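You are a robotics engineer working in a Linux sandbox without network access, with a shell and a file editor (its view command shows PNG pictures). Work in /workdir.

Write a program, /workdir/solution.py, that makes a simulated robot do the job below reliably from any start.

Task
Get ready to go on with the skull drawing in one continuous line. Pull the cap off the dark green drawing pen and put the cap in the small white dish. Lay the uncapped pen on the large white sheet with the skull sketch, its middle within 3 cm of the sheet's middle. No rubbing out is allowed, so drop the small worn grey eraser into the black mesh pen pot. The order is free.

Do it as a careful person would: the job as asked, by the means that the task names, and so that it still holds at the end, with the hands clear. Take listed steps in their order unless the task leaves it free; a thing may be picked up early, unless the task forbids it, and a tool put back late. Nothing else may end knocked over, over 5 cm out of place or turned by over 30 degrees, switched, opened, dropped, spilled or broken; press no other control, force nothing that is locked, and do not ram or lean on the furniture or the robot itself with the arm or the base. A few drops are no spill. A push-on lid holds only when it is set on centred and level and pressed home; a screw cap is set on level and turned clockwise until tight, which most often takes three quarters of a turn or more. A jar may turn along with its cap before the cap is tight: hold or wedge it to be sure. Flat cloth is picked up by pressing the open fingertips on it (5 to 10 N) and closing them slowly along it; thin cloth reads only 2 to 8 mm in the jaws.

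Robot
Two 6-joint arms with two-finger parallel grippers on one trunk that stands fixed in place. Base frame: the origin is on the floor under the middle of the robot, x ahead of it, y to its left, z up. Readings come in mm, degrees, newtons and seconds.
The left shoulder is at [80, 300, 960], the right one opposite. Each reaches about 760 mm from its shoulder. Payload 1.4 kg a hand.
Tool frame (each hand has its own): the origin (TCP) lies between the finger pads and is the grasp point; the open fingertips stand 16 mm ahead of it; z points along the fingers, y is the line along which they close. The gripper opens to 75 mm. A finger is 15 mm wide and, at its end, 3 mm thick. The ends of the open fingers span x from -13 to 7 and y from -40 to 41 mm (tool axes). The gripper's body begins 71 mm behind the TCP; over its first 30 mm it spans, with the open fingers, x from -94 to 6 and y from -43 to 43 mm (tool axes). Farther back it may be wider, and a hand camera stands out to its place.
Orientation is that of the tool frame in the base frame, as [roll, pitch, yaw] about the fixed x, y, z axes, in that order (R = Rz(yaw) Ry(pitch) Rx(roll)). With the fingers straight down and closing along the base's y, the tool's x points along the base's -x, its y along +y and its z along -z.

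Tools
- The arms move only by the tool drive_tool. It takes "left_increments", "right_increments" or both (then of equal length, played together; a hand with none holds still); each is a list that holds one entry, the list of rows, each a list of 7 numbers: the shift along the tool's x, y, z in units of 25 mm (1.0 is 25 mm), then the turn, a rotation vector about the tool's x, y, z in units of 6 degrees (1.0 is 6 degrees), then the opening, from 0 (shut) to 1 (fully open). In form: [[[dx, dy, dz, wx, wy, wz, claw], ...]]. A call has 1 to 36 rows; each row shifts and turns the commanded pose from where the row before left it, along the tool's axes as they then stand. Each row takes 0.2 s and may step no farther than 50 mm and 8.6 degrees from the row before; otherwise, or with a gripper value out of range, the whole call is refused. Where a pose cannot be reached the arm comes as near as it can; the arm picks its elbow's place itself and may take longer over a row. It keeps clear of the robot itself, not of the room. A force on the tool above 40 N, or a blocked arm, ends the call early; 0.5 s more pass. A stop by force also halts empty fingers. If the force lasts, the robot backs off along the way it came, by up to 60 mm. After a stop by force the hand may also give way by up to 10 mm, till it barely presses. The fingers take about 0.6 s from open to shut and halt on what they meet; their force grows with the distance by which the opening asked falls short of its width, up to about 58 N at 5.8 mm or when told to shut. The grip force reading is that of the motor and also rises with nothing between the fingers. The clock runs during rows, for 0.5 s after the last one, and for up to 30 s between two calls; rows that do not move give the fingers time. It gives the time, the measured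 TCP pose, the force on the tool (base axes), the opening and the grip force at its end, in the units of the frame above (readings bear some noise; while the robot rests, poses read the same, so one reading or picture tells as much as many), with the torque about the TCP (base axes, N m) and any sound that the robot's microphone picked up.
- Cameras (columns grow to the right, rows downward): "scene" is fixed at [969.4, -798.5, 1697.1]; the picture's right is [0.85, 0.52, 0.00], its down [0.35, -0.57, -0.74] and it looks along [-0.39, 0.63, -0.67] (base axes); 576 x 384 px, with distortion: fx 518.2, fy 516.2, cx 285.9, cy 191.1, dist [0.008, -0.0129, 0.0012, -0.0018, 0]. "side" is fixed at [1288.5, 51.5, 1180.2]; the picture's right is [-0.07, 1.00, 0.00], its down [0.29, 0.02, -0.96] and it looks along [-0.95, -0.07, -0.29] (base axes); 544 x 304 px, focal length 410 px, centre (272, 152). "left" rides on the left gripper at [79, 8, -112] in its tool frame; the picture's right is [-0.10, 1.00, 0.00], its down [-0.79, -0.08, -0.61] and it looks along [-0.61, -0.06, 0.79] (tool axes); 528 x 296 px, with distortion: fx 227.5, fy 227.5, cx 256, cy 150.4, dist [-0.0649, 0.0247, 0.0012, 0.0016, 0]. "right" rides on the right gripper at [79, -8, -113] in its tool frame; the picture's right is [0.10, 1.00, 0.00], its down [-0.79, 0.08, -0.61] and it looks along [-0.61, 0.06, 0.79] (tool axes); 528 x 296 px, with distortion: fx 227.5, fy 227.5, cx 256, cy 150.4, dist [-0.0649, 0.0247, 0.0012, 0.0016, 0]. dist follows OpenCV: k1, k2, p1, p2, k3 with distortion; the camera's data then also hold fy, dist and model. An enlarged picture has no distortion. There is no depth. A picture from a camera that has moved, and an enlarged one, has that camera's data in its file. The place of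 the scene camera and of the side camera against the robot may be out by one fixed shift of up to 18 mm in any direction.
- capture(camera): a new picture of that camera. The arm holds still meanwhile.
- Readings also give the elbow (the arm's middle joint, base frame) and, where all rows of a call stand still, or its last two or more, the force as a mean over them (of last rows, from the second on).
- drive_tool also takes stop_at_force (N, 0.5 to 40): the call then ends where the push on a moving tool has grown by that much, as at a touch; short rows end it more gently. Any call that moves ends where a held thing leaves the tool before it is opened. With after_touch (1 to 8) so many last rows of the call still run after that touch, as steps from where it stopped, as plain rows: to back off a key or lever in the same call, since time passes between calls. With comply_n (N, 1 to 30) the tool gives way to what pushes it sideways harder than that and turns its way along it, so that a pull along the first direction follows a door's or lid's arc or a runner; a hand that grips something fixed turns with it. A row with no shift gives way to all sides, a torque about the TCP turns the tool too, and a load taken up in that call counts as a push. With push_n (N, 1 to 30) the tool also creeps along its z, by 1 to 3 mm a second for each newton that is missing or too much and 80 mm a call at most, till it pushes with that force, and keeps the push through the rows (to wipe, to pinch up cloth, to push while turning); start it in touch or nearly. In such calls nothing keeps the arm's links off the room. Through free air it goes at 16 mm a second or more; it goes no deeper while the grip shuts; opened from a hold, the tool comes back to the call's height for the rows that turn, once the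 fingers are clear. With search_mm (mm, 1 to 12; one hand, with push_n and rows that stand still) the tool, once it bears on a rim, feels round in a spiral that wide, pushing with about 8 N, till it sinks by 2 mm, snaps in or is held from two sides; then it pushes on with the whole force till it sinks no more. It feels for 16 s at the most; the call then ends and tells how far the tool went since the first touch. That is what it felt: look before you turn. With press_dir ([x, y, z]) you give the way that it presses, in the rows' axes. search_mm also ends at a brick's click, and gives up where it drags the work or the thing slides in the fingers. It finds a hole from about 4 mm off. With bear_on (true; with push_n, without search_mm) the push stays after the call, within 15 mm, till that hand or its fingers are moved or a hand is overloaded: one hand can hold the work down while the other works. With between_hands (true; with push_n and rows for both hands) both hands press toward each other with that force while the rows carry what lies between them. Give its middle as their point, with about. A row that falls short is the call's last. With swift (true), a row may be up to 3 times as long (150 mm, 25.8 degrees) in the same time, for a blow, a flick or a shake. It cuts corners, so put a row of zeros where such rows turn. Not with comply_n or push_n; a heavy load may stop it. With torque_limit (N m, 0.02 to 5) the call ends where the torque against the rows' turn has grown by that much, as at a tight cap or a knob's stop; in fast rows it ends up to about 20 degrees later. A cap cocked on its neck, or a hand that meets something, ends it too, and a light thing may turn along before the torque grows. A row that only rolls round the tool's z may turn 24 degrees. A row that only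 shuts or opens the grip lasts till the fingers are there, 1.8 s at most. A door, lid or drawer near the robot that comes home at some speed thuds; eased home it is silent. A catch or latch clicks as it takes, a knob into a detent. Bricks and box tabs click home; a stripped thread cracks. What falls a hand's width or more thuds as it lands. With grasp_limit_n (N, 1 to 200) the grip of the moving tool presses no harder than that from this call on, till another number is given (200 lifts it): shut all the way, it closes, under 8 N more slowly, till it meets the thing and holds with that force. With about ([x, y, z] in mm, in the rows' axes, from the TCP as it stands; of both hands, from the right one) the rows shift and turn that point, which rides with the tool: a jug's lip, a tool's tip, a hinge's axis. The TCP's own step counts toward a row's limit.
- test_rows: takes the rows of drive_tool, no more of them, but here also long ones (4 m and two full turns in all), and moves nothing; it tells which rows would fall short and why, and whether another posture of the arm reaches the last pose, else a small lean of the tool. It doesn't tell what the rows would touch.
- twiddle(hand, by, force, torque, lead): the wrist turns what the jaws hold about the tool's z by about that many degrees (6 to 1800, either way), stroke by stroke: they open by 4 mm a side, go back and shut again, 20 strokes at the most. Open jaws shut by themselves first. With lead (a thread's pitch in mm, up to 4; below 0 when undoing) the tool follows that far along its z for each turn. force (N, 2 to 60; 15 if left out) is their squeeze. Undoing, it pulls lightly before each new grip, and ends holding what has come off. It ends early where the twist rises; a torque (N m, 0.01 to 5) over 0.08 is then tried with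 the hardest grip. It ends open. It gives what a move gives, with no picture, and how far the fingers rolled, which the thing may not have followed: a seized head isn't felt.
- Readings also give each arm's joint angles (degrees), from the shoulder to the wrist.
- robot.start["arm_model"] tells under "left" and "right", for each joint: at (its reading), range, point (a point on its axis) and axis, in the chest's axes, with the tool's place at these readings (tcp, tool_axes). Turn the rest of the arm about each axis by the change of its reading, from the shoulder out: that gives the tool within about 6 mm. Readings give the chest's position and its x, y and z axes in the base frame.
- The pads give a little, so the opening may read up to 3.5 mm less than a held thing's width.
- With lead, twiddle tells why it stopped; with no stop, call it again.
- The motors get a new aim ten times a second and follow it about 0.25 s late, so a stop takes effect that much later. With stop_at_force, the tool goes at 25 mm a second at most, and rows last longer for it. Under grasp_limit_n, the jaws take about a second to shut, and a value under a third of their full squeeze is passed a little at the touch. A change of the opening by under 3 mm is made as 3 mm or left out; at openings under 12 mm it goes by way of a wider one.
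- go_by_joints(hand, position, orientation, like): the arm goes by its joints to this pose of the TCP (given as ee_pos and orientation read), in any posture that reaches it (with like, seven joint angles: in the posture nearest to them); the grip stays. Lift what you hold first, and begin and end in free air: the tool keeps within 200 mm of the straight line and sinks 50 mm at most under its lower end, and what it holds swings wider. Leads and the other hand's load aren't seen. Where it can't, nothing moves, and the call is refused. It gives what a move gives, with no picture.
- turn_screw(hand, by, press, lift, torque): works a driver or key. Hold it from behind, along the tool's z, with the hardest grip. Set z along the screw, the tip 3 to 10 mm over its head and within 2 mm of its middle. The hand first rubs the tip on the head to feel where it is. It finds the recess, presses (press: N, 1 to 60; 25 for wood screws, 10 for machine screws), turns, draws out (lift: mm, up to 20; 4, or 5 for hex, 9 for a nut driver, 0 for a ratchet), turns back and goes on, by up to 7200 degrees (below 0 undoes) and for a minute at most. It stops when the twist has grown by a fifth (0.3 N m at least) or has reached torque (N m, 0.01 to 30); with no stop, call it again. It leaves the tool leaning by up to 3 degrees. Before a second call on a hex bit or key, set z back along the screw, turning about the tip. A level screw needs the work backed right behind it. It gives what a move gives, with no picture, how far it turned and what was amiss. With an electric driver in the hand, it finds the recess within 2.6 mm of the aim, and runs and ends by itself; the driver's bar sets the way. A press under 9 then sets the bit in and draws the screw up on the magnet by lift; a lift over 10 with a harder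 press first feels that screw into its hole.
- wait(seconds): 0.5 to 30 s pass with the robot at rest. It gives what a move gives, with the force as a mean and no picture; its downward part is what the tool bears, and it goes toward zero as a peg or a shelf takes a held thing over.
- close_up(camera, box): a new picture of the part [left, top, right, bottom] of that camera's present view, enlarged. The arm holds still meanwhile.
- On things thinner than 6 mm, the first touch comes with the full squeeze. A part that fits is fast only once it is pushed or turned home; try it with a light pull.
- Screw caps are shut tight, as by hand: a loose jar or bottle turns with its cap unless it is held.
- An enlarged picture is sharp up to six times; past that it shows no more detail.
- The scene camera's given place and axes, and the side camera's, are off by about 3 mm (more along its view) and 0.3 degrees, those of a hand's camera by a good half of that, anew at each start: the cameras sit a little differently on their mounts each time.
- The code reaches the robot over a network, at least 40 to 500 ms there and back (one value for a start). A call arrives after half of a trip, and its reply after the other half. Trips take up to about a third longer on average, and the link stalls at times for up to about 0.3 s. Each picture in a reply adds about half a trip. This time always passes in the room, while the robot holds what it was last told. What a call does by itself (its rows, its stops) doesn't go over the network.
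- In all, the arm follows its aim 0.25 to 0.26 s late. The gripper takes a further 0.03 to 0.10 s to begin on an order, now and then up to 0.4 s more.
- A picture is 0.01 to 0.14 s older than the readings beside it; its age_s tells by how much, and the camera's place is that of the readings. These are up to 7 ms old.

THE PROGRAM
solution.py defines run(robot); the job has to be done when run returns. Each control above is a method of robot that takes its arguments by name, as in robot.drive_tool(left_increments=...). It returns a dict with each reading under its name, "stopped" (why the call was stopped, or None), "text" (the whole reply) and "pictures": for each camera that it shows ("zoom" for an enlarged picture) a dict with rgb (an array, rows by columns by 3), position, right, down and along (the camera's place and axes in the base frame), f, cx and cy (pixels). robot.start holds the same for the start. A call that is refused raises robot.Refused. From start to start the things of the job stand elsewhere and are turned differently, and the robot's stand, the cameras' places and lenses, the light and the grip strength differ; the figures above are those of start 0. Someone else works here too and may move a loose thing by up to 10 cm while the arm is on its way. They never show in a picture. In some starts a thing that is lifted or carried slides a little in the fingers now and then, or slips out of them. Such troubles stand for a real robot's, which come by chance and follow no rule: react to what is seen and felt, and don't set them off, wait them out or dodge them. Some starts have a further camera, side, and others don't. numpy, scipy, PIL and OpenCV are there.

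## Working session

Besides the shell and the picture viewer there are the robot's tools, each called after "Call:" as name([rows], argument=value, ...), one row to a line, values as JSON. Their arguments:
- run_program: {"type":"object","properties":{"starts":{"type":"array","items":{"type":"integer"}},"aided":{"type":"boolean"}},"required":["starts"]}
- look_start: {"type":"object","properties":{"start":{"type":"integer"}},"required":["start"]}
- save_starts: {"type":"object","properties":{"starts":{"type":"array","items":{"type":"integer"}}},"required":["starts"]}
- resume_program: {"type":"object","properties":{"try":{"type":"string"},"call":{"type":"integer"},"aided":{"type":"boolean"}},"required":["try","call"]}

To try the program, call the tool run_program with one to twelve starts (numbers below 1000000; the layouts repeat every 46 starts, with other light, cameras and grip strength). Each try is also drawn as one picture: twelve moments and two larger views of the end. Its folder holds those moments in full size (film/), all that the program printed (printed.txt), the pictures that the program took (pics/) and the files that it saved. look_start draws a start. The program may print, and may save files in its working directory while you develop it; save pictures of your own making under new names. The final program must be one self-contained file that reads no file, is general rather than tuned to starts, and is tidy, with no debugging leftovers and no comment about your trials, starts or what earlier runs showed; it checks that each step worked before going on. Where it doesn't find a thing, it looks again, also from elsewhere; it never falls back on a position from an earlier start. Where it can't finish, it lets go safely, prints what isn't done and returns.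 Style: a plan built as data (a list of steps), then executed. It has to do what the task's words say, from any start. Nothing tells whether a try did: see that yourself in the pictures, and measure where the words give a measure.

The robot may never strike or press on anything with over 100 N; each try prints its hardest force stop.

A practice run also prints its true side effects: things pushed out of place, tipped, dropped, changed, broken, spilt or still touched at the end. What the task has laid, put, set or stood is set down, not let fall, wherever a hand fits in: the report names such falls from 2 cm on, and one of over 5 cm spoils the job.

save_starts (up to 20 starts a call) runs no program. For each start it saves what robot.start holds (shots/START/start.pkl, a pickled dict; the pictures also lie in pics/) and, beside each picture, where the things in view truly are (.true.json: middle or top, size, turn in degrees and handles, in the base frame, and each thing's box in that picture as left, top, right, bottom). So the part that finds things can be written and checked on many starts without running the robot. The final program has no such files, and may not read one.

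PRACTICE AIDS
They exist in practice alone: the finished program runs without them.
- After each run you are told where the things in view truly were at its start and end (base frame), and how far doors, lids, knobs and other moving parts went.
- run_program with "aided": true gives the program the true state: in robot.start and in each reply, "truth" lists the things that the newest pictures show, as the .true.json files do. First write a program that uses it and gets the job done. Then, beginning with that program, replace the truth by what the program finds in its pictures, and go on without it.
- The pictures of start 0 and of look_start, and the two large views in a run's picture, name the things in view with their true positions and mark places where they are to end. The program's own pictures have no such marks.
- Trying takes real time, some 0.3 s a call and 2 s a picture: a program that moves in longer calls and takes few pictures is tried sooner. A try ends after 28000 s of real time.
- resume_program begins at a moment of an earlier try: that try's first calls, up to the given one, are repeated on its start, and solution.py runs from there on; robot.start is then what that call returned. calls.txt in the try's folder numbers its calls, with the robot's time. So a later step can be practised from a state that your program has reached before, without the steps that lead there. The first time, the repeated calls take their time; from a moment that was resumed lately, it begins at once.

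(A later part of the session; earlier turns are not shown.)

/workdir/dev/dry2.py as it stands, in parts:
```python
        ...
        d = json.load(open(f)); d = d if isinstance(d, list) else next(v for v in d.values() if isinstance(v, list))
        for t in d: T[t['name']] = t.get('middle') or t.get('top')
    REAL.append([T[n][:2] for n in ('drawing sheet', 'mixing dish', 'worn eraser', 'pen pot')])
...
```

```bash
cd /workdir && sed -i "s/t.get('middle') or t.get('top')/t['centre']/" dev/dry2.py && python3 dev/dry2.py 0 2 && { (OMP_NUM_THREADS=1 OPENBLAS_NUM_THREADS=1 timeout 550 python3 dev/dry2.py 0 198 > dev/dry_a.txt 2>&1 & OMP_NUM_THREADS=1 OPENBLAS_NUM_THREADS=1 timeout 550 python3 dev/dry2.py 198 396 > dev/dry_b.txt 2>&1; wait); cat dev/dry_a.txt dev/dry_b.txt | awk '{print $2,$4}' | sort | uniq -c; cat dev/dry_a.txt dev/dry_b.txt | grep -E "FAIL|!!" | cut -c1-260; grep -c SHIFT dev/dry_a.txt dev/dry_b.txt; }
```

```text
0 OK takes 3 [] 
1 OK takes 3 [] 
      3 FAIL 10
    382 OK 3
     11 OK 4
83 FAIL takes 10 ["!! the hand can't get there @uncap>set_aside>cheapest"] ({'sheet': [603, 245], 'capped pen': [375, 48], 'dish': [332, 153], 'eraser': [525, -115], 'pot': [460, -4]}, ['pot'])
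215 FAIL takes 10 ["!! the hand can't get there @uncap>set_aside>cheapest"] ({'sheet': [603, 245], 'capped pen': [375, 48], 'dish': [332, 153], 'eraser': [525, -115], 'pot': [548, 31]}, ['pot'])
345 FAIL takes 10 ["!! the hand can't get there @uncap>set_aside>cheapest"] ({'sheet': [603, 245], 'capped pen': [375, 48], 'dish': [335, 93], 'eraser': [525, -115], 'pot': [496, 33]}, ['dish'])
dev/dry_a.txt:2
dev/dry_b.txt:0
```

```bash
cd /workdir && ls src dev && wc -l src/*.py && cat dev/build.sh
```

```text
dev:
build.sh
crowd.py
crowd2.py
dry.py
dry2.py
dry_a.txt
dry_b.txt
ed.py
ev.py
fault.py
final_v1.py
final_v2.py
flip.py
flipfault.py
geo.py
gone.py
grasp.py
hooks.py
kin.py
l.py
lib0.py
look2.py
m.py
mont.py
off.py
p1.py
probe.py
reg.py
score.py
short.py
show.py
src_v1
src_v2
t1.py
t10.py
t11.py
t12.py
t13.py
t14.py
t15.py
t16.py
t17.py
t18.py
t19.py
t2.py
t3.py
t4.py
t5.py
t6.py
t7.py
t8.py
t9.py
tr.sh

src:
a_geometry.py
b_vision.py
c_arms.py
d_hands.py
e_job.py
  172 src/a_geometry.py
  351 src/b_vision.py
  208 src/c_arms.py
  355 src/d_hands.py
  472 src/e_job.py
 1558 total
#!/bin/bash
# build.sh [verbosity]  -> practice build;  build.sh final -> clean file
cd /workdir
cat src/*.py > solution.py
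if [ "$1" != final ]; then echo "VERBOSE=${1:-0}" >> solution.py; cat dev/hooks.py >> solution.py; for f in "${@:2}"; do cat $f >> solution.py; done; fi
python3 -m py_compile solution.py && wc -l solution.py
```

```bash
cd /workdir && cat src/e_job.py
```

```text
# ---------------------------------------------------------------------------- picking up and setting down

@dataclass
class Handling:
    widths: tuple         # what the jaws may read on it
    opening: float        # how wide they come down on it
    squeeze: float        # N
    facings: tuple        # headings of the hand against the thing's yaw
    places: tuple         # how far along it from its middle they may close


@dataclass
class Target:
    floor: float          # height of the fingertips as they let go
    heights: tuple        # how far over that the hand stops to look
    tilts: tuple          # by how much its lean may differ from that at the grasp
    upset: float          # cost of each degree of that
    touch: bool = False   # whether it sinks on till it touches


HANDLING = {
    "eraser": Handling((14, 34), 52, 25, tuple(range(0, 360, 10)), (0,)),
    "capped pen": Handling((4, 19), 38, 50, (0, 180), (-38, -20, 0, 25, 52, 70)),
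    "pen": Handling((4, 15), 38, 40, (0, 180), (-38, -20, 0, 25, 54)),
    "cap": Handling((7, 19), 38, 30, (0, 180), (-12, 0, 12)),
}
TARGETS = {
    "pot": Target(DESK + POT_HEIGHT - 6, (46, 26), tuple(range(-40, 81, 10)), 0.025),
    "dish": Target(DESK + 11, (HOVER, 26), (-16, -8, 0, 8, 16), 0.25),
    "sheet": Target(DESK + 1, (30,), (0,), 0.0, touch=True),
}
LEANS = np.arange(-16.0, 45.0, 6.0)
SKID = 0.07               # how far a hand slides outward as it presses on the desk, for each degree of lean
CAP_MIDDLE = 59.0
CAP_WIDTH = 11.2          # the jaws read more than this on the cap, and less on the barrel
CAPPED_LENGTH = 140
CAP_GRIPS = combinations([180], [36, 42], [CAP_MIDDLE + 6])
BARREL_GRIPS = combinations([0], [37], [-18])
SHIFT = 35.0              # how far from its place the pot or the dish may be set
SHIFT_HOLDS = {           # grips, height of the fingertips, opening
    "pot": (combinations([-90, 90], LEANS, [POT_RADIUS]), DESK + POT_HEIGHT - 20, 36),
    "dish": (combinations([0], LEANS, [0]), DESK + 5, 33),
}
RECOIL = LIFT_OFF + ((55, HOVER + 5), (110, HOVER + 5))


def pair_up(spots, grips):
    """Every grip at every spot, as ways."""
    spots, grips = np.reshape(spots, (3, -1)), np.reshape(grips, (3, -1))
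    return np.vstack([np.repeat(spots, grips.shape[1], 1), np.tile(grips, spots.shape[1])])


def eraser_grips(facings):
    """For each facing, the eraser's width in the jaws, and how far beyond its middle both of them bear on it."""
    ahead, across = (ERASER_FACE @ direction(facings + angle)[:, :2].T for angle in (0, 90))
    met = np.array([np.where(side > side.max(0) - 2, ahead, np.nan) for side in (across, -across)])
    return np.ptp(across, axis=0), (np.nanmin(met, 1).max(0) + np.nanmax(met, 1).min(0)) / 2


def cheapest(ways, cost):
    if not np.isfinite(cost.min(initial=np.inf)):
        raise Trouble("the hand can't get there")
    return ways[:, cost.argmin()]


class Job:
    """What the steps of the plan do, and how they are checked."""

    def __init__(self, robot):
        self.desk = Desk(robot)
        self.hands, self.spots = self.desk.hands, self.desk.spots
        self.first_views = [(View(robot.start["pictures"][hand.name]), hand, hand.read_joints) for hand in self.hands]
        self.free = None              # for each point of the map, how far bare desk reaches round it
        self.capped = True            # None where only a look can tell
        self.delivered = set()
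        self.homes = {}               # where the pot or the dish stood before it had to be moved

    def holder(self, name):
        return next((hand for hand in self.hands if hand.load and hand.load.name == name), None)

    def descend(self, hand, name, costs, floor, heights):
        """Come down over a thing by stages, looking anew at each; gives the way to stand at it."""
        way, stage = cheapest(*costs()), 0
        for _ in range(9):
            position, axes = holding_pose(way, floor)
            back = direction(way[2] + way[3]) * way[4] * max(heights[stage] - 55, 0) / 50
            stands = position + np.linspace(heights[stage] * UP - back, min(heights[stage], HOVER) * UP, 5)
            reached = np.isfinite(hand.linkage.strain(hand.linkage.joints(stands, axes)))
            (hand.move if stage else hand.travel)(stands[reached.argmax()], axes)
            self.desk.watch(name, None if name == "sheet" else hand, widely=not stage)
            way = cheapest(*costs())
            new_position, new_axes = holding_pose(way, floor)
            if length(new_position - position) > 14 or length(rotation_vector(axes.T @ new_axes)) > 14:
                hand.rise(position[2] - DESK + HOVER)
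                stage = 0
            elif stage == len(heights) - 1:
                return way
            else:
                stage += 1
        raise Trouble(f"the {name} doesn't stay put")

    def pick_costs(self, hand, name, grips, extra):
        ways = pair_up(self.spots[name], grips)
        if name == "eraser":
            widths, beyond = eraser_grips(ways[3])
            ways[:2] += beyond * direction(ways[2] + ways[3])[:, :2].T
            extra = extra + 1.5 * (widths - widths.min())
        return ways, hand.rate(ways, DESK, HANDLING[name].opening, [name], extra + hand.detour(ways, DESK))

    def take(self, hand, name, grips, extra=0.0, heights=(120, HOVER, 15)):
        """Close the jaws on a thing that lies on the desk, by the best of the grips."""
        handling = HANDLING[name]
        hand.set_jaws(handling.opening)
        way = self.descend(hand, name, lambda: self.pick_costs(hand, name, grips, extra), DESK, heights)
        position, axes = holding_pose(way, DESK)
        outward = (position - hand.linkage.points[0]) * [1, 1, 0]
        hand.sink(position - SKID * way[4] * outward / length(outward), axes)
        hand.set_jaws(0.0, grasp_limit_n=handling.squeeze)
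        if not handling.widths[0] < hand.width < handling.widths[1]:
            raise Trouble(f"the jaws read {hand.width:.0f} mm, which is not the {name}")
        hand.load = Load(name, way[3:].copy(), hand.width)

    def lift(self, hand):
        """Raise what the hand has taken, after drawing it out from under any rim."""
        del self.spots[hand.load.name]
        (position, axes), shifts = hand.pose, np.vstack([0 * UP, ring(12), ring(24)])
        room = np.min([hand.room(position + shifts + up * UP, axes, hand.width, [], hand.load)[0]
                       for up in range(2, 40, 6)], 0)
        shift = shifts[np.argmax(np.minimum(room, 14) - length(shifts) / 4)]
        if shift.any():
            hand.move(position + shift + 10 * UP, axes, keep_lag=False)
        hand.rise(HOVER + 14)

    def shift(self, name, goal):
        """Carry the pot a little way by its rim, or slide the dish with the fingertips on its floor."""
        grips, floor, opening = SHIFT_HOLDS[name]

        def costs(hand):
            ways = pair_up(combinations(*self.spots[name][:2, None], range(0, 360, 15)), grips)
            later = hand.strain(np.vstack([np.broadcast_to(goal[:2, None], ways[:2].shape), ways[2:]]), floor)
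            return ways, hand.rate(ways, floor, opening, [], later + hand.detour(ways, floor))

        hand = min(self.hands, key=lambda hand: costs(hand)[1].min())
        hand.other.park()
        hand.set_jaws(opening)
        way = self.descend(hand, name, lambda: costs(hand), floor, (55, 36))
        self.homes.setdefault(name, self.spots[name].copy())
        hand.sink(*holding_pose(way, floor), touch=name == "dish")
        (position, axes), offset = hand.pose, np.r_[goal[:2] - way[:2], 0]
        if name == "dish":
            hand.settle(position + offset, axes)
        else:
            hand.set_jaws(0.0, grasp_limit_n=20)
            hand.move(position + 18 * UP, axes)
            hand.move(position + 18 * UP + offset, axes)
            hand.sink(position + offset, axes)
            hand.release(opening)
        self.spots[name] = goal
        hand.rise(floor - DESK + HOVER + 20)
        hand.park()
        self.desk.find(name)

    def make_room(self, name, grips):
        """Where the pot or the dish stands in the way of every grasp of a thing, set it a little to the side."""
        def cost():
            return min(self.pick_costs(hand, name, grips, 0.0)[1].min() for hand in self.hands)

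        def cost_with(obstacle, goal):
            if any(SHAPES[other].gap(placed(ring(42) + 8 * UP, goal), spot).min() < 9
                   for other, spot in self.spots.items() if other not in (obstacle, "sheet")):
                return np.inf
            actual, self.spots[obstacle] = self.spots[obstacle], goal
            best = cost()
            self.spots[obstacle] = actual
            return best

        if not np.isfinite(cost()):
            offers = [(cost_with(obstacle, goal), obstacle, goal) for obstacle in SHIFT_HOLDS if obstacle in self.spots
                      for goal in self.homes.get(obstacle, self.spots[obstacle]) + ring(SHIFT, 12)]
            best, *choice = min(offers, key=lambda offer: offer[0], default=[np.inf])
            if np.isfinite(best):
                self.shift(*choice)

    def fetch(self, name, onward):
        """Pick a thing up, near its middle if there is room; onward(hand, lean) is the cost of what is to follow."""
        if any(hand.load for hand in self.hands):
            raise Trouble("a hand with a load is in the way")
        self.desk.find(name)
        grips, offers = combinations(HANDLING[name].facings, LEANS, HANDLING[name].places), []
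        self.make_room(name, grips)
        for hand in self.hands:
            later = [min(onward(hand, lean), 40) + abs(lean - 8) / 25 for lean in LEANS]
            extra = np.interp(grips[1], LEANS, later) + np.abs(grips[2]) / 10
            offers.append((self.pick_costs(hand, name, grips, extra)[1].min(), hand, extra))
        _, hand, extra = min(offers, key=lambda offer: offer[0])
        hand.other.park()
        self.take(hand, name, grips, extra)
        self.lift(hand)
        return hand

    def ways_to(self, target, grip):
        facing, lean, along = grip
        leans = [lean + tilt for tilt in TARGETS[target].tilts if -25 < lean + tilt < 85]
        return combinations(*self.spots[target][:2, None], range(0, 360, 10), [facing], leans, [along])

    def delivery_costs(self, hand, target):
        place, load = TARGETS[target], hand.load
        ways = self.ways_to(target, load.grip)
        extra = hand.detour(ways, place.floor) + place.upset * np.abs(ways[4] - load.grip[1])
        return ways, hand.rate(ways, place.floor, load.width + RELEASE, [load.name], extra)

    def deliver(self, hand, target):
        """Bring what the hand holds to its target and let go there."""
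        place, name = TARGETS[target], hand.load.name
        for _ in range(3):
            way = self.descend(hand, target, lambda: self.delivery_costs(hand, target), place.floor, place.heights)
            position, axes = holding_pose(way, place.floor)
            hand.move(position + 14 * UP, axes)
            hand.sink(position, axes, place.touch)
            self.desk.watch(target)
            if length(self.spots[target][:2] - way[:2]) < 18:
                hand.release()
                self.delivered.add(name)
                if name == "pen":
                    self.spots[name] = way[:3].copy()
            hand.rise(position[2] - DESK + HOVER + 10)
            if not hand.load:
                return
        raise Trouble(f"the {target} doesn't stay put")

    def set_aside(self, hand, taker=None, grips=None, sweep=LIFT_OFF):
        """Set the load on bare desk, still held, and so that taker can get at it by one of the grips."""
        load, calibration = hand.load, self.desk.calibration
        spots = combinations(range(280, 601, 20), range(-260, 261, 20), range(0, 360, 15))
        outline = SHAPES[load.name].points[::5] @ inverse(turn(UP, spots[2]))
        cells = np.int32(calibration.to_map(spots[:2].T[:, None] + outline[..., :2], calibration.state) - REGION[0])
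        free = self.free[cells[..., 1], cells[..., 0]].min(-1)
        view = self.desk.beside_pot(load.name, self.desk.camera)
        hidden = 1 - view.sample(view.clear, outline + (spots.T * [1, 1, 0] + DESK * UP)[:, None]).mean(-1)
        spots, free, hidden = spots[:, free > 4], free[free > 4], hidden[free > 4]
        ways, ignore = pair_up(spots, load.grip), [load.name] + ([taker.name, hand.name] if taker else [])
        extra, later = 8 * ramp(free, 35, 0) ** 2 + 4 * hidden + hand.detour(ways, DESK), 0.0
        if taker:
            later = np.minimum(taker.strain(pair_up(spots, grips), DESK), 1e3).reshape(-1, grips.shape[1]).min(1)
        cost = hand.rate(ways, DESK, load.width + RELEASE, ignore, extra + later, load, sweep)
        if taker:
            cost = taker.rate(pair_up(spots, grips), DESK, HANDLING[load.name].opening, ignore,
                              np.repeat(cost - later, grips.shape[1]), None, sweep).reshape(-1, grips.shape[1]).min(1)
        way = cheapest(ways, cost)
        position, axes = holding_pose(way, DESK)
        hand.travel(position + HOVER * UP, axes)
        self.desk.hand_view(hand)
        hand.move(position + 14 * UP, axes)
        hand.sink(position, axes)
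        self.spots[load.name] = way[:3].copy()

    def pull_apart(self, cap_hand, pen_hand, ahead):
        """Draw the hands apart along the pen till the cap comes off.

        The arms bend a long way before the pull is strong enough, so each step also sets the hands
        straight again. They work high enough to spring back freely when the cap lets go.
        """
        hands, outward = (cap_hand, pen_hand), np.array([ahead, -ahead])
        starts, attitudes = zip(*(hand.pose for hand in hands))

        def shift_to(shifts, keep_lag, rows):
            self.desk.drive({hand: hand.line(start + shift, axes, rows)
                             for hand, start, shift, axes in zip(hands, starts, shifts, attitudes)}, keep_lag)
            return np.array([hand.pose[0] for hand in hands]) - starts

        shifts = shift_to([HOVER * UP] * 2, False, 5)
        for _ in range(15):
            parted = np.sum(shifts * outward)
            if parted > 55:
                shift_to(outward * [[20], [70]] + (HOVER + 3) * UP, False, 8)
                return
            level = HOVER + 3 - min(hand.lag[2] for hand in hands)
            shifts = shift_to(np.r_[shifts.mean(0)[:2], level] + (parted / 2 + 11) * outward, True, 3)
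        raise Trouble("the cap does not come off")

    # ------------------------------------------------------------------------ what the steps do

    def survey(self):
        """Map the grain of the desk, find the things, and note where the desk is bare."""
        for hand in self.hands:
            hand.park()
        views = [self.desk.scene_view(), *self.desk.tiles()]
        calibration = self.desk.calibration
        calibration.draw_map(views)
        for name in ("sheet", "dish", "pot", "eraser", "capped pen"):
            with contextlib.suppress(Trouble):
                self.desk.find(name, views)
        if len(self.spots) < 3:
            raise Trouble("most of the things are not to be seen")
        bare, outlines = np.uint8(calibration.bare), []
        for name, spot in self.spots.items():
            points = calibration.to_map(placed(SHAPES[name].points, spot)[:, :2], calibration.state)
            outlines.append(cv2.convexHull(np.int32(points - REGION[0])))
            if name in HANDLING:
                cv2.polylines(bare, outlines[-1:], True, 1, 40)
        between = cv2.fillConvexPoly(np.zeros_like(bare), cv2.convexHull(np.vstack(outlines)), 1)
        bare = cv2.morphologyEx(bare, cv2.MORPH_CLOSE, np.ones((5, 5)))
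        self.free = cv2.distanceTransform(bare & between, cv2.DIST_L2, 3)
        for view, hand, joints in self.first_views:
            self.desk.learn_from(view, hand, joints)

    def bring(self, name, target):
        """Take a thing to its target, by way of a second grasp where the first doesn't reach there."""
        def onward(hand, lean):
            return hand.strain(self.ways_to(target, (0, lean, 0)), TARGETS[target].floor).min()

        if target not in self.spots:
            self.desk.find(target)
        hand = self.holder(name) or self.fetch(name, onward)
        hand.other.park()
        if not np.isfinite(self.delivery_costs(hand, target)[1].min()):
            taker, lean = min(itertools.product(self.hands, LEANS), key=lambda choice: onward(*choice))
            self.set_aside(hand, taker, combinations((0, 180), [lean], [0]))
            hand.release()
            hand.park()
            hand = self.fetch(name, onward)
        self.deliver(hand, target)
        hand.park()

    def uncap(self):
        """One hand lays the pen across the robot's front by its cap, the other takes the barrel, both pull."""
        name = "capped pen"
        if "sheet" not in self.spots:
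            self.desk.find("sheet")
        pen_hand = min(self.hands, key=lambda hand: length(hand.rest[:2] - self.spots["sheet"][:2]))
        cap_hand = pen_hand.other
        pen_hand.park()
        steep = np.abs(CAP_GRIPS[1] - 42) / 4
        for needed in (0.85, 0.0, 0.0):
            ends_shown = self.desk.find(name).seen > needed
            if ends_shown and np.isfinite(self.pick_costs(cap_hand, name, CAP_GRIPS, steep)[1].min()):
                break
            hand = self.fetch(name, lambda *_: 0.0)
            self.set_aside(hand, cap_hand, CAP_GRIPS)
            hand.release()
            hand.park()
        self.take(cap_hand, name, CAP_GRIPS, steep)
        self.lift(cap_hand)
        if cap_hand.load.width < CAP_WIDTH:
            raise Trouble("the jaws hold the barrel, not the cap")
        self.set_aside(cap_hand, pen_hand, BARREL_GRIPS, RECOIL)
        self.take(pen_hand, name, BARREL_GRIPS, heights=(90, HOVER, 15))
        self.capped, spot = None, self.spots.pop(name)
        ahead = direction(spot[2])
        for hand in self.hands:
            hand.load.grip[2] = (carried(NIP[None], *hand.pose)[0] - spot) @ ahead
        self.pull_apart(cap_hand, pen_hand, ahead)
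        pen_hand.load.name, cap_hand.load.name = "pen", "cap"
        cap_hand.load.grip[2] -= CAP_MIDDLE
        self.capped = False

    def let_go(self, names):
        """Set down those of the things named that are held, and bring the free hands to rest."""
        holders = [hand for hand in self.hands if hand.load and hand.load.name in names]
        if len(holders) == 2 and holders[0].load.name == holders[1].load.name:
                self.desk.drive({hand: hand.line(np.r_[hand.pose[0][:2], DESK + 12], hand.pose[1], 12)
                                 for hand in holders}, False)
            for hand in holders:
                hand.load = None
        for hand in sorted(self.hands, key=lambda hand: bool(hand.load)):
                if hand.load and hand in holders:
                    if hand.load.name not in self.spots:
                        self.set_aside(hand)
                    hand.release()
                elif not hand.load and hand.opening == 0:
                    hand.release()
                hand.park()

    # ------------------------------------------------------------------------ how the steps are checked

    def surveyed(self):
        return self.free is not None

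    def eraser_in_pot(self):
        if self.holder("eraser") or "eraser" in self.spots:
            return False
        if shows_eraser(self.desk.find("pot")):
            return True
        return "eraser" in self.delivered and not self.desk.sight("eraser", self.desk.scene_view(), None)

    def uncapped(self):
        if self.capped is None:
            self.spots.pop("capped pen", None)
            self.capped = rod_length(self.desk.find("pen")) > CAPPED_LENGTH
            if self.capped:
                del self.spots["pen"]
        return not self.capped

    def pen_on_sheet(self):
        if self.holder("pen"):
            return False
        sheet = self.desk.find("sheet")
        return length(self.desk.find("pen", [sheet.view]).spot[:2] - sheet.spot[:2]) < 22

    def cap_in_dish(self):
        if self.holder("cap"):
            return False
        return shows_cap(self.desk.find("dish"))

    def hands_clear(self):
        return all(hand.parked and not hand.load for hand in self.hands)


# ---------------------------------------------------------------------------- the plan

@dataclass(eq=False)
class Step:
    task: str
    do: Callable
    check: Callable
    after: tuple = ()     # steps that must be done first
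    handles: tuple = ()   # things that are set down again if the step goes wrong


SURVEY = Step("find the things on the desk", Job.survey, Job.surveyed)
UNCAP = Step("pull the cap off the pen", Job.uncap, Job.uncapped, (SURVEY,), ("capped pen",))
PLAN = [
    SURVEY,
    Step("drop the eraser into the pot", lambda job: job.bring("eraser", "pot"), Job.eraser_in_pot,
         (SURVEY,), ("eraser",)),
    UNCAP,
    Step("lay the pen on the middle of the sheet", lambda job: job.bring("pen", "sheet"), Job.pen_on_sheet,
         (UNCAP,), ("pen",)),
    Step("put the cap in the dish", lambda job: job.bring("cap", "dish"), Job.cap_in_dish,
         (UNCAP,), ("cap",)),
    Step("take the hands clear", lambda job: job.let_go(HANDLING), Job.hands_clear),
]
TRIES = 9


def carry_out(job, step, tries):
    """Work at a step till its check passes or it has to be left for now; tries notes what came of each try."""
    while True:
        try:
            if step.check(job):
                return True
            if len(tries) == TRIES:
                return False
            step.do(job)
            tries.append("it does not look done")
        except Exception as trouble:
            job.let_go(step.handles)
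            if len(tries) == TRIES:
                return False
            tries.append(str(trouble))
            if any(hand.load for hand in job.hands):
                return False


def run(robot):
    """Go through the plan till a whole round finds nothing more to try."""
    job, tries, spent = Job(robot), {step: [] for step in PLAN}, None
    while spent != sum(map(len, tries.values())):
        undone, spent = {}, sum(map(len, tries.values()))
        for step in PLAN:
            if any(earlier in undone for earlier in step.after):
                undone[step] = "an earlier step is not done"
            elif not carry_out(job, step, tries[step]):
                undone[step] = tries[step][-1]
    for step, reason in undone.items():
        print(f"Not done: {step.task} ({reason}).")
    if not undone:
        print("The job is done.")
```

```bash
cd /workdir && cat src/d_hands.py
```

```text
# ---------------------------------------------------------------------------- moving a hand

HOVER = 40.0
RELEASE = 12.0
LIFT_OFF = ((0, 6), (0, 20), (0, HOVER))


@dataclass
class Load:
    name: str
    grip: np.ndarray      # facing, lean, along
    width: float          # what the jaws read when they took it

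    @property
    def points(self):
        position, axes = holding_pose(np.r_[0.0, 0.0, 0.0, self.grip], 0.0)
        return (SHAPES[self.name].points[::2] - position) @ axes


class Hand:
    """One arm. Poses and joint angles are the true ones, as far as the calibration knows them."""

    def __init__(self, desk, name, slot):
        self.desk, self.name, self.slot = desk, name, slot
        self.linkage = Linkage(desk.reading["arm_model"][name], desk.reading["chest position"])
        self.side = np.sign(self.linkage.points[0][1])
        self.rest = np.array([300.0, 480.0 * self.side, DESK + 200])
        self.opening = FULL_OPENING
        self.aim = self.read_joints
        self.load = None

    @property
    def other(self):
        return next(hand for hand in self.desk.hands if hand is not self)

    @property
    def width(self):
        return self.desk.reading[f"{self.name}_gripper_width"]

    @property
    def read_joints(self):
        position, orientation = (self.desk.reading[f"{self.name}_{key}"] for key in ("ee_pos", "orientation"))
        axes = Rotation.from_euler("xyz", orientation, degrees=True).as_matrix()
        return self.linkage.joints(np.array(position), axes)

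    @property
    def joints(self):
        return self.read_joints + self.desk.calibration.state[self.slot]

    @property
    def pose(self):
        return self.linkage.pose(self.joints)

    @property
    def lag(self):
        """From where the TCP is to where it is told to be."""
        return self.linkage.pose(self.aim)[0] - self.linkage.pose(self.read_joints)[0]

    @property
    def parked(self):
        return length(self.pose[0] - self.rest) < 50

    def parts(self):
        """The hand and its arm as convex point sets in the base frame."""
        places, axes = self.linkage.chain(self.joints)
        links = [sausage(start, end, 45) for start, end in zip(places[1:5], places[2:6])]
        return [carried(part, places[-1], axes) for part in [*fingers(self.width), *BODY, CAMERA]] + links

    def room(self, position, axes, opening, ignore, load=None):
        """At each pose, the hand's distance from the things and the robot, and its height over the desk."""
        shape = [np.unique(np.vstack(fingers(opening)), axis=0), *BODY, CAMERA] + ([load.points] if load else [])
        points = carried(np.vstack(shape), position, axes)
        gaps = [length(points - np.clip(points, *CROSSBAR))]
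        gaps += [SHAPES[name].gap(points, spot) for name, spot in self.desk.spots.items()
                 if SHAPES[name].wall and name not in ignore]
        if self.other.name not in ignore:
            gaps.append(cKDTree(np.vstack(self.other.parts())).query(points, distance_upper_bound=60)[0])
        return np.min(gaps, (0, -1)), points[..., 2].min(-1) - DESK

    def strain(self, ways, floor):
        """The joints' cost of each way of standing at a thing, and of hovering over it."""
        position, axes = holding_pose(ways, floor)
        return sum(self.linkage.strain(self.linkage.joints(position + rise * UP, axes)) for rise in (0, HOVER))

    def detour(self, ways, floor):
        """A small cost for the distance that the joints have to go."""
        return length(self.linkage.joints(*holding_pose(ways, floor)) - self.joints) / 80

    def rate(self, ways, floor, opening, ignore, extra, load=None, sweep=LIFT_OFF):
        """The cost of each way. For the likeliest, the room counts at each (back, up) of the sweep."""
        rough = self.strain(ways, floor) + extra
        best = np.argsort(rough)[:min(300, np.isfinite(rough).sum())]
        cost = np.full(len(rough), np.inf)
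        if len(best):
            position, axes = holding_pose(ways[:, best], floor)
            ahead = direction(ways[2, best] + ways[3, best])
            room = np.min([self.room(position - back * ahead + up * UP, axes, opening, ignore, load)[0]
                           for back, up in sweep], 0)
            cost[best] = np.where(room > 2, rough[best] + 12 * ramp(room, 22, 2) ** 2, np.inf)
        return cost

    def rows(self, path, keep_lag):
        """Rows for a path of joint angles. The lag of the arm behind its aim is kept, or else let go."""
        lag = np.linspace(1, float(keep_lag), len(path) + 1)[:, None] * (self.aim - self.read_joints)
        aims = np.vstack([self.joints, path]) - self.desk.calibration.state[self.slot] + lag
        self.aim = aims[-1]
        position, axes = self.linkage.pose(aims)
        shifts = turned(inverse(axes[:-1]), np.diff(position, axis=0)) / 25
        turns = rotation_vector(inverse(axes[:-1]) @ axes[1:]) / 6
        return np.c_[shifts, turns, np.full(len(shifts), self.opening / FULL_OPENING)].tolist()

    def line(self, position, axes, count):
        return np.linspace(self.joints, self.linkage.joints(position, axes), count + 1)[1:]

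    def move(self, position, axes, keep_lag=True):
        path = self.linkage.between(self.joints, self.linkage.joints(position, axes), 12)
        self.desk.drive({self: path}, keep_lag)

    def settle(self, position, axes):
        """Make up for the friction that leaves the soft arm beside its aim; it may stay above it."""
        for _ in range(3):
            at, at_axes = self.pose
            if length((position - at)[:2]) < 2.5 and length(rotation_vector(at_axes.T @ axes)) < 1.5:
                return
            self.move(np.r_[position[:2], min(position[2], at[2])], axes)

    def rise(self, height):
        """Go straight up till the TCP is about this high over the desk."""
        position, axes = self.pose
        if position[2] < DESK + height - 8:
            self.move(np.r_[position[:2], DESK + height + 5], axes, keep_lag=False)

    def routes(self, position, axes):
        """Paths to a pose, ever higher: at first by raising the hand, at last by raising the whole arm."""
        linkage, start = self.linkage, self.joints
        end = linkage.within_limits(position, axes)
        overpasses = [[linkage.within_limits(np.r_[at[:2], max(at[2], DESK + level)], at_axes)
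                       for at, at_axes in (self.pose, (position, axes))] for level in (0, 75, 110, 145, 180, 220)]
        overpasses += [np.array([start, end]) - [0, lift, 0, 0, 0, 0] for lift in (12, 24)]
        for overpass in overpasses:
            stops = [start, *overpass, end]
            yield np.vstack([start] + [linkage.between(first, second, 20 if self.load else 35)
                                       for first, second in zip(stops, stops[1:]) if length(second - first) > 0.1])

    def travel(self, position, axes):
        """Go to a pose by the lowest route that keeps clear of everything."""
        self.rise(HOVER)
        least, best = np.inf, None
        for path in self.routes(position, axes):
            shortfall = self.shortfall(path)
            if shortfall < least:
                least, best = shortfall, path
            if least <= 0:
                break
        if best is None:
            raise Trouble(f"the {self.name} hand has no clear route")
        if len(best) > 1:
            self.desk.drive({self: best[1:]}, keep_lag=False)

    def shortfall(self, path):
        """By how much a path comes too close to anything; less room will do near ends that have little."""
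        position, axes = self.linkage.pose(path)
        gone = np.r_[0, np.cumsum(length(np.diff(position[:, :2], axis=0)))]
        ignore = [self.load.name] if self.load else []
        worst = 0.0
        for room, wanted in zip(self.room(position, axes, self.width, ignore, self.load), (30, 24)):
            if room.min() < min(6, room[0] - 3, room[-1] - 3):
                return np.inf
            needed = np.minimum(room[0] + gone / 6, room[-1] + (gone[-1] - gone) / 6) - 4
            worst = max(worst, np.max(np.minimum(needed, wanted) - room))
        return worst

    def sink(self, position, axes, touch=True):
        """Go the last bit straight down, in short steps, till the hand no longer follows."""
        self.settle(position + 14 * UP, axes)
        self.move(position - 2 * UP, axes)
        stalls = 0
        while touch:
            at, at_axes = self.pose
            self.move(at - 5 * UP, at_axes)
            stalled = at[2] - self.pose[0][2] < 1.8
            if stalled and at[2] < position[2] + 6 + 5 * stalls:
                return
            stalls += stalled
            if stalls > 2 or self.pose[0][2] < position[2] - 12:
                raise Trouble(f"the {self.name} hand finds no surface where it should touch one")

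    def set_jaws(self, opening, rows=1, **options):
        self.opening = min(opening, FULL_OPENING)
        widths = np.linspace(np.clip(self.width, 0, FULL_OPENING), self.opening, rows + 1)[1:]
        steps = [[0.0] * 6 + [float(width / FULL_OPENING)] for width in widths]
        self.desk.call("drive_tool", **{f"{self.name}_increments": [steps]}, **options)

    def release(self, wider=RELEASE):
        """Take the press off, then open slowly and no wider than need be."""
        self.load = None
        if self.lag[2] < -6:
            self.move(self.pose[0] - (self.lag[2] + 2) * UP, self.pose[1])
        self.set_jaws(self.width + wider, rows=4)

    def park(self):
        """Stand off to the side, out of the scene camera's way; a hand with a load stays where it is."""
        if not (self.load or self.parked):
            self.rise(HOVER + 20)
            self.travel(self.rest, tool_axes(30 * self.side, 0))


# ---------------------------------------------------------------------------- looking

LOOKOUTS = ((330, 260, 0), (330, 60, -20), (450, 120, -20), (450, 300, 10), (260, 260, -70))


class Desk:
    """The robot at its desk: its readings, its pictures, and where it has seen the things."""

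    def __init__(self, robot):
        self.robot = robot
        self.reading = dict(robot.start)
        self.camera = View(robot.start["pictures"]["scene"])
        self.calibration = Calibration(self.camera.position)
        self.hands = [Hand(self, "left", slice(3, 9)), Hand(self, "right", slice(9, 15))]
        self.spots = {}

    def call(self, control, **arguments):
        try:
            reply = getattr(self.robot, control)(**arguments)
        except self.robot.Refused as refusal:
            raise Trouble(f"{control} was refused: {refusal}") from refusal
        self.reading.update(reply)
        return reply

    def drive(self, paths, keep_lag):
        """Play paths of joint angles, one for each hand that moves; see that the arms follow and keep their loads."""
        leeway = {hand: keep_lag * length(hand.lag) + 25 for hand in paths}
        rows = {f"{hand.name}_increments": hand.rows(path, keep_lag) for hand, path in paths.items()}
        try:
            for first in range(0, max(map(len, rows.values())), 36):
                reply = self.call("drive_tool", **{key: [value[first:first + 36]] for key, value in rows.items()})
                lost = [hand for hand in self.hands if hand.load and hand.width < 0.6 * hand.load.width]
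                for hand in lost:
                    hand.load = None
                if set(lost) & set(paths):
                    raise Trouble("it slipped out of the fingers")
                if reply["stopped"]:
                    raise Trouble(f"a move was stopped: {reply['stopped']}")
                if any("out of reach" in key for key in reply) and any(length(h.lag) > leeway[h] for h in paths):
                    raise Trouble("an arm stays short of its aim")
        except Trouble:
            for hand in paths:
                hand.aim = hand.read_joints
            raise

    def scene_view(self, points=None):
        """A picture from the scene camera, enlarged to these points if any are given."""
        shift = self.calibration.state[:3]
        if points is None:
            view = View(self.call("capture", camera="scene")["pictures"]["scene"])
        else:
            pixels = self.camera.pixels(points - shift)[0]
            size = np.array(self.camera.size, float)
            half = size / 2 * np.clip(np.max(np.ptp(pixels, axis=0) / size), 1 / 6, 1)
            middle = np.clip((pixels.min(0) + pixels.max(0)) / 2, half, size - half)
            box = np.r_[middle - half, middle + half].tolist()
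            view = View(self.call("close_up", camera="scene", box=box)["pictures"]["zoom"], self.camera.white)
        view.position += shift
        for hand in self.hands:
            view.hide(hand.parts(), 8)
        return view

    def close_view(self, name, spot):
        points = placed(SHAPES[name].points, spot)
        return self.scene_view(np.vstack([points + offset for offset in ring(55, 4)]))

    def tiles(self):
        """Four enlarged pictures that cover the desk."""
        middles = REGION.mean(0) + combinations((-165, 130), (-210, 190)).T
        return [self.scene_view(block([*middle - 170, DESK], [*middle + 170, DESK], 500)) for middle in middles]

    def hand_view(self, hand):
        """A picture from a hand, which also brings the calibration up to date."""
        picture = self.call("capture", camera=hand.name)["pictures"][hand.name]
        return self.learn_from(View(picture), hand, hand.read_joints)

    def learn_from(self, view, hand, joints):
        calibration, before = self.calibration, self.calibration.state
        view.hide([carried(part, *hand.linkage.pose(joints)) for part in fingers(hand.width) + BODY], 2)
        calibration.corrected(view, hand, joints, before).hide(hand.other.parts(), 6)
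        if calibration.update(view, hand, joints):
            for spot in self.spots.values():
                spot[:2] = calibration.from_map(calibration.to_map(spot[:2], before), calibration.state)
        return calibration.corrected(view, hand, joints, calibration.state)

    def search_views(self):
        """Ever more thorough looks at the desk."""
        yield self.scene_view()
        for hand in self.hands:
            hand.park()
        yield self.scene_view()
        yield from self.tiles()
        for hand in self.hands:
            if not (hand.load or hand.other.load):
                for x, y, heading in LOOKOUTS:
                    hand.travel(np.array([x, y * hand.side, DESK + 170]), tool_axes(heading * hand.side, 0))
                    yield self.hand_view(hand)
                hand.park()

    def beside_pot(self, name, view):
        """The view for finding a thing in: what shows in or through the pot's mesh doesn't count."""
        if name == "pot" or "pot" not in self.spots:
            return view
        return view.without([placed(SHAPES["pot"].points, self.spots["pot"])], 2)

    def sight(self, name, view, last, within=None):
        return find_in(self.beside_pot(name, view), name, last, within)

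    def find(self, name, views=()):
        """Look for a thing in the views given, then in more and more, and note where it is."""
        for view in itertools.chain(views, self.search_views()):
            sighting = self.sight(name, view, self.spots.get(name))
            if sighting and name != "sheet":
                closer = self.close_view(name, sighting.spot)
                if shows_place(self.beside_pot(name, closer), name, sighting.spot):
                    sighting = self.sight(name, closer, sighting.spot)
            if sighting:
                self.spots[name] = sighting.spot
                return sighting
        self.spots.pop(name, None)
        raise Trouble(f"the {name} is nowhere to be seen")

    def follow(self, name, view, within):
        """Note where a thing is, if the view shows it near its last place; a poor sighting there only confirms it."""
        last = self.spots[name]
        sighting = self.sight(name, view, last, within)
        if sighting and (sighting.match > SHAPES[name].match[0] + 0.15 or length(sighting.spot[:2] - last[:2]) > 22):
            self.spots[name] = sighting.spot
        return sighting

    def watch(self, name, hand=None, widely=False):
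        """Keep track of a thing, and widely of all the others too.

        A hand sees a small thing that it is about to take better than the scene camera does.
        """
        close = hand and self.hand_view(hand)
        seen = close and SHAPES[name].middle < 10 and self.follow(name, close, 35)
        if seen and not widely:
            return
        scene = self.scene_view()
        seen = seen or self.follow(name, scene, NUDGE) or close and self.follow(name, close, 35)
        for other in sorted(self.spots.keys() - {name}) if widely else ():
            self.follow(other, scene, NUDGE)
        views = [self.beside_pot(name, view) for view in (close, scene) if view]
        if not seen and any(shows_gone(view, name, self.spots[name]) for view in views):
            raise Trouble(f"the {name} is no longer where it was")
```

```bash
cd /workdir && cat src/a_geometry.py; cat dev/dry2.py
```

```text
"""Uncap the drawing pen, lay it on the sketch, put its cap in the dish, drop the eraser in the pot.

The scene camera finds the things and maps the grain of the desk. Each picture from a hand is
matched to that map, which tells where the hand truly is. Grasps and routes are chosen with a
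model of the arms. PLAN, at the end of the file, lists the steps and the check that goes with each.

Lengths are in mm, angles in degrees, places in the robot's base frame.
"""

import contextlib
import copy
import itertools
from dataclasses import dataclass
from typing import Callable

import cv2
import numpy as np
from scipy.spatial import cKDTree
from scipy.spatial.transform import Rotation

DESK = 750.0
REGION = np.array([[110.0, -560.0], [960.0, 620.0]])
UP = np.array([0.0, 0.0, 1.0])


class Trouble(Exception):
    """Something did not go as planned, and the step has to be taken up afresh."""


# ---------------------------------------------------------------------------- geometry

def ramp(value, zero, one):
    return np.clip((value - zero) / (one - zero), 0.0, 1.0)


def wrap(angle):
    return (np.asarray(angle) + 180.0) % 360.0 - 180.0


def length(vector):
    return np.linalg.norm(vector, axis=-1)


def direction(yaw):
    angle = np.radians(yaw)
    return np.stack([np.cos(angle), np.sin(angle), np.zeros_like(angle)], -1)


def turn(axis, angle):
    """Matrices that turn by the given angle or angles about one unit axis."""
    cross = np.cross(np.eye(3), axis)
    angle = np.radians(angle)[..., None, None]
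    return np.eye(3) + np.sin(angle) * cross + (1 - np.cos(angle)) * (cross @ cross)


def turned(matrix, vector):
    return np.einsum("...ij,...j->...i", matrix, vector)


def inverse(matrix):
    return np.swapaxes(matrix, -1, -2)


def angle_about(axis, start, end):
    sine = np.cross(start, end) @ axis
    cosine = np.sum(start * end, -1) - (start @ axis) * (end @ axis)
    return np.degrees(np.arctan2(sine, cosine))


def rotation_vector(matrix):
    return np.degrees(Rotation.from_matrix(matrix).as_rotvec())


def tool_axes(heading, lean):
    """Fingers tipped from straight down toward the heading; the jaws close level, across it."""
    return turn(UP, heading) @ turn([0.0, 1.0, 0.0], 180.0 - np.asarray(lean))


def combinations(*choices):
    return np.array(list(itertools.product(*choices)), float).T


def ring(radius, count=16):
    return radius * direction(np.arange(count) * 360.0 / count)


def disc(radius):
    return np.vstack([ring(r, round(4 * r)) for r in np.arange(1.0, radius, 1.5)])


def block(low, high, spacing=20.0):
    """Points on the faces of a box."""
    ticks = [np.linspace(a, b, int(abs(b - a) / spacing) + 2) for a, b in zip(low, high)]
    points = combinations(*ticks).T
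    return points[np.any((points == low) | (points == high), axis=1)]


def sausage(start, end, radius):
    """Points round a link."""
    ball = combinations(*[(-1, 0, 1)] * 3).T
    ball = ball[length(ball) > 1.2]
    ball = radius * ball / length(ball)[:, None]
    return np.vstack([ball + at for at in np.linspace(start, end, int(length(end - start) / 50) + 2)])


def placed(points, spot, height=DESK):
    """Points of a thing's own frame, with the thing at spot = (x, y, yaw)."""
    return points @ turn(UP, spot[2]).T + [spot[0], spot[1], height]


# ---------------------------------------------------------------------------- the things

@dataclass
class Shape:
    parts: list           # convex point sets that make up the outline, standing on z = 0
    colour: str           # the View's map in which it stands out
    middle: float         # height of its middle
    margin: float         # width of the band round it that must be of another colour
    wall: tuple = None    # a segment and its thickness, swept round the thing's axis
    lying: bool = False   # its axis is its own x, which runs from the nib to the cap
    seen: float = 0.6     # how much of it must be in sight where it is not expected
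    match: tuple = (0.5, 0.5)     # how well a sighting must match where it is expected, and elsewhere

    @property
    def points(self):
        return np.vstack(self.parts)

    def gap(self, points, spot):
        """Distance from each point to the thing's surface."""
        x, y, z = np.moveaxis((points - [spot[0], spot[1], DESK]) @ turn(UP, spot[2]), -1, 0)
        a, b = (x, np.hypot(y, z - self.middle)) if self.lying else (np.hypot(x, y), z)
        (a0, b0), (a1, b1), thickness = self.wall
        da, db = a1 - a0, b1 - b0
        share = np.clip(((a - a0) * da + (b - b0) * db) / (da * da + db * db), 0, 1)
        return np.hypot(a - a0 - share * da, b - b0 - share * db) - thickness


def upright(*profile):
    return np.vstack([ring(radius) + height * UP for height, radius in profile])


def lying(*profile):
    return np.vstack([ring(radius, 10)[:, [2, 0, 1]] + [x, 0, 6.3] for x, radius in profile])


def rim(radius, height):
    inner, outer = ring(radius - 2.5), ring(radius + 1.5)
    return [np.array([edge[i - k] + z * UP for edge in (inner, outer) for k in (0, 1)
                      for z in (height - 4, height)]) for i in range(len(inner))]


POT_RADIUS, POT_HEIGHT = 38.5, 98.0
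SHEET_SIZE = np.array([416.0, 297.0])
ERASER_FACE = np.array([[-8.3, 8.9], [10.3, 8.9], [14.2, 5.0], [13.8, 0.0], [3.0, -10.5], [-8.3, -10.5]])
NIB = lying((-65, 0.8), (-58, 2.3), (-45, 4.3), (-32, 5.0))
BARREL = lying(*((x, 5.8) for x in (-31, -8, 15, 37)))
SHAPES = {
    "capped pen": Shape([NIB, BARREL, lying((37, 6.6), (59, 6.5), (80.5, 6.4))],
                        "green", 6.3, 5, ((-62, 0), (75, 0), 6.5), True),
    "pen": Shape([NIB, BARREL, lying((37, 5.0), (64.5, 5.0))], "green", 6.0, 5, ((-62, 0), (60, 0), 6), True),
    "cap": Shape([lying((-22, 6.6), (0, 6.5), (22, 6.4))], "green", 6.5, 5, ((-16, 0), (16, 0), 7), True),
    "eraser": Shape([upright((6, 12.0), (8.5, 12.0))], "bright", 4.3, 7,
                    ((0, 4), (10, 4), 5), match=(0.5, 0.65), seen=0.85),
    "dish": Shape([upright((0, 24), (12, 36), (26, 44.5), (29, 44.5))], "pale", 15, 13,
                  ((23, 2), (43, 27), 2.5), match=(0.6, 0.6), seen=0.85),
    "pot": Shape([upright((0, 39.5), (6, 39.5))] + rim(POT_RADIUS, POT_HEIGHT), "dark", 49, 7,
                 ((POT_RADIUS + 2, 0), (POT_RADIUS + 2, POT_HEIGHT - 4), 4), match=(0.45, 0.55), seen=0.85),
    "sheet": Shape([block([*-SHEET_SIZE / 2, 1], [*SHEET_SIZE / 2, 2], 500)], "pale", 1, 22,
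                   match=(0.75, 0.75), seen=0.4),
}


"""planning only: real layouts, one thing nudged after the survey"""
import sys, json; sys.path.insert(0,'/workdir/dev')
import dry
from dry import *
REAL = []
for i in range(20):
    T = {}
    for f in glob.glob(f'/workdir/shots/{i}/**/*.true.json', recursive=True):
        d = json.load(open(f)); d = d if isinstance(d, list) else next(v for v in d.values() if isinstance(v, list))
        for t in d: T[t['name']] = t['centre']
    REAL.append([T[n][:2] for n in ('drawing sheet', 'mixing dish', 'worn eraser', 'pen pot')])
REAL += [[(603,245),(332,153),(525,-115),(496,33)], [(674,245),(331,157),(469,-163),(676,-113)], [(639,209),(277,85),(533,-159),(549,-13)], [(639,209),(320,174),(536,-190),(553,-72)],
 [(603,245),(238,103),(437,-89),(694,-168)], [(639,209),(362,31),(537,-47),(625,-238)], [(674,174),(413,95),(532,-123),(631,-156)], [(674,245),(250,248),(563,-41),(691,-145)],
 [(674,174),(404,52),(442,-132),(685,-269)], [(639,280),(243,183),(531,38),(656,-150)], [(639,209),(349,125),(542,-220),(663,-230)], [(674,174),(401,49),(574,-146),(672,-183)], [(674,174),(281,69),(465,-176),(613,-245)]]
NUD = {}
def layout(seed):
    rng = np.random.default_rng(seed); s, d, e, p = map(np.array, REAL[seed // 4 % len(REAL)])
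    L = {'sheet': np.r_[s, -45.], 'capped pen': np.r_[s + (-227.5, -197), -138.5], 'dish': np.r_[d, 0.], 'eraser': np.r_[e, rng.uniform(0, 360)], 'pot': np.r_[p, 0.]}
    n = ['capped pen', 'dish', 'eraser', 'pot'][seed % 4]; NUD.clear()
    for _ in range(200):
        M = dict(L); M[n] = L[n] + rng.uniform(50, 100) * direction(rng.uniform(0, 360))
        if fits(M) and length(M[n][:2] - (80, -300 if n != 'dish' else M[n][1])) < 665 and M[n][0] > 200: NUD[n] = M[n]; break
    return L
dry.layout = layout
def survey2(job):
    survey(job); W.update({k: v.copy() for k, v in NUD.items()}); job.spots.update({k: v.copy() for k, v in NUD.items()})
PLAN[0].do = survey2
if __name__ == '__main__':
    for seed in (range(int(sys.argv[1]), int(sys.argv[2])) if len(sys.argv) == 3 else map(int, sys.argv[2:])):
        L, out = one(seed); ok = 'is done' in out
        odd = [n for n in NOTES if n[:2] in ('!!', 'SH')]
        print(seed, 'OK' if ok else 'FAIL', 'takes', sum(n.startswith('take') for n in NOTES), list(dict.fromkeys(odd)), '' if ok else ({k: np.int32(v).tolist()[:2] for k, v in {**L, **NUD}.items()}, list(NUD)), flush=True)
```

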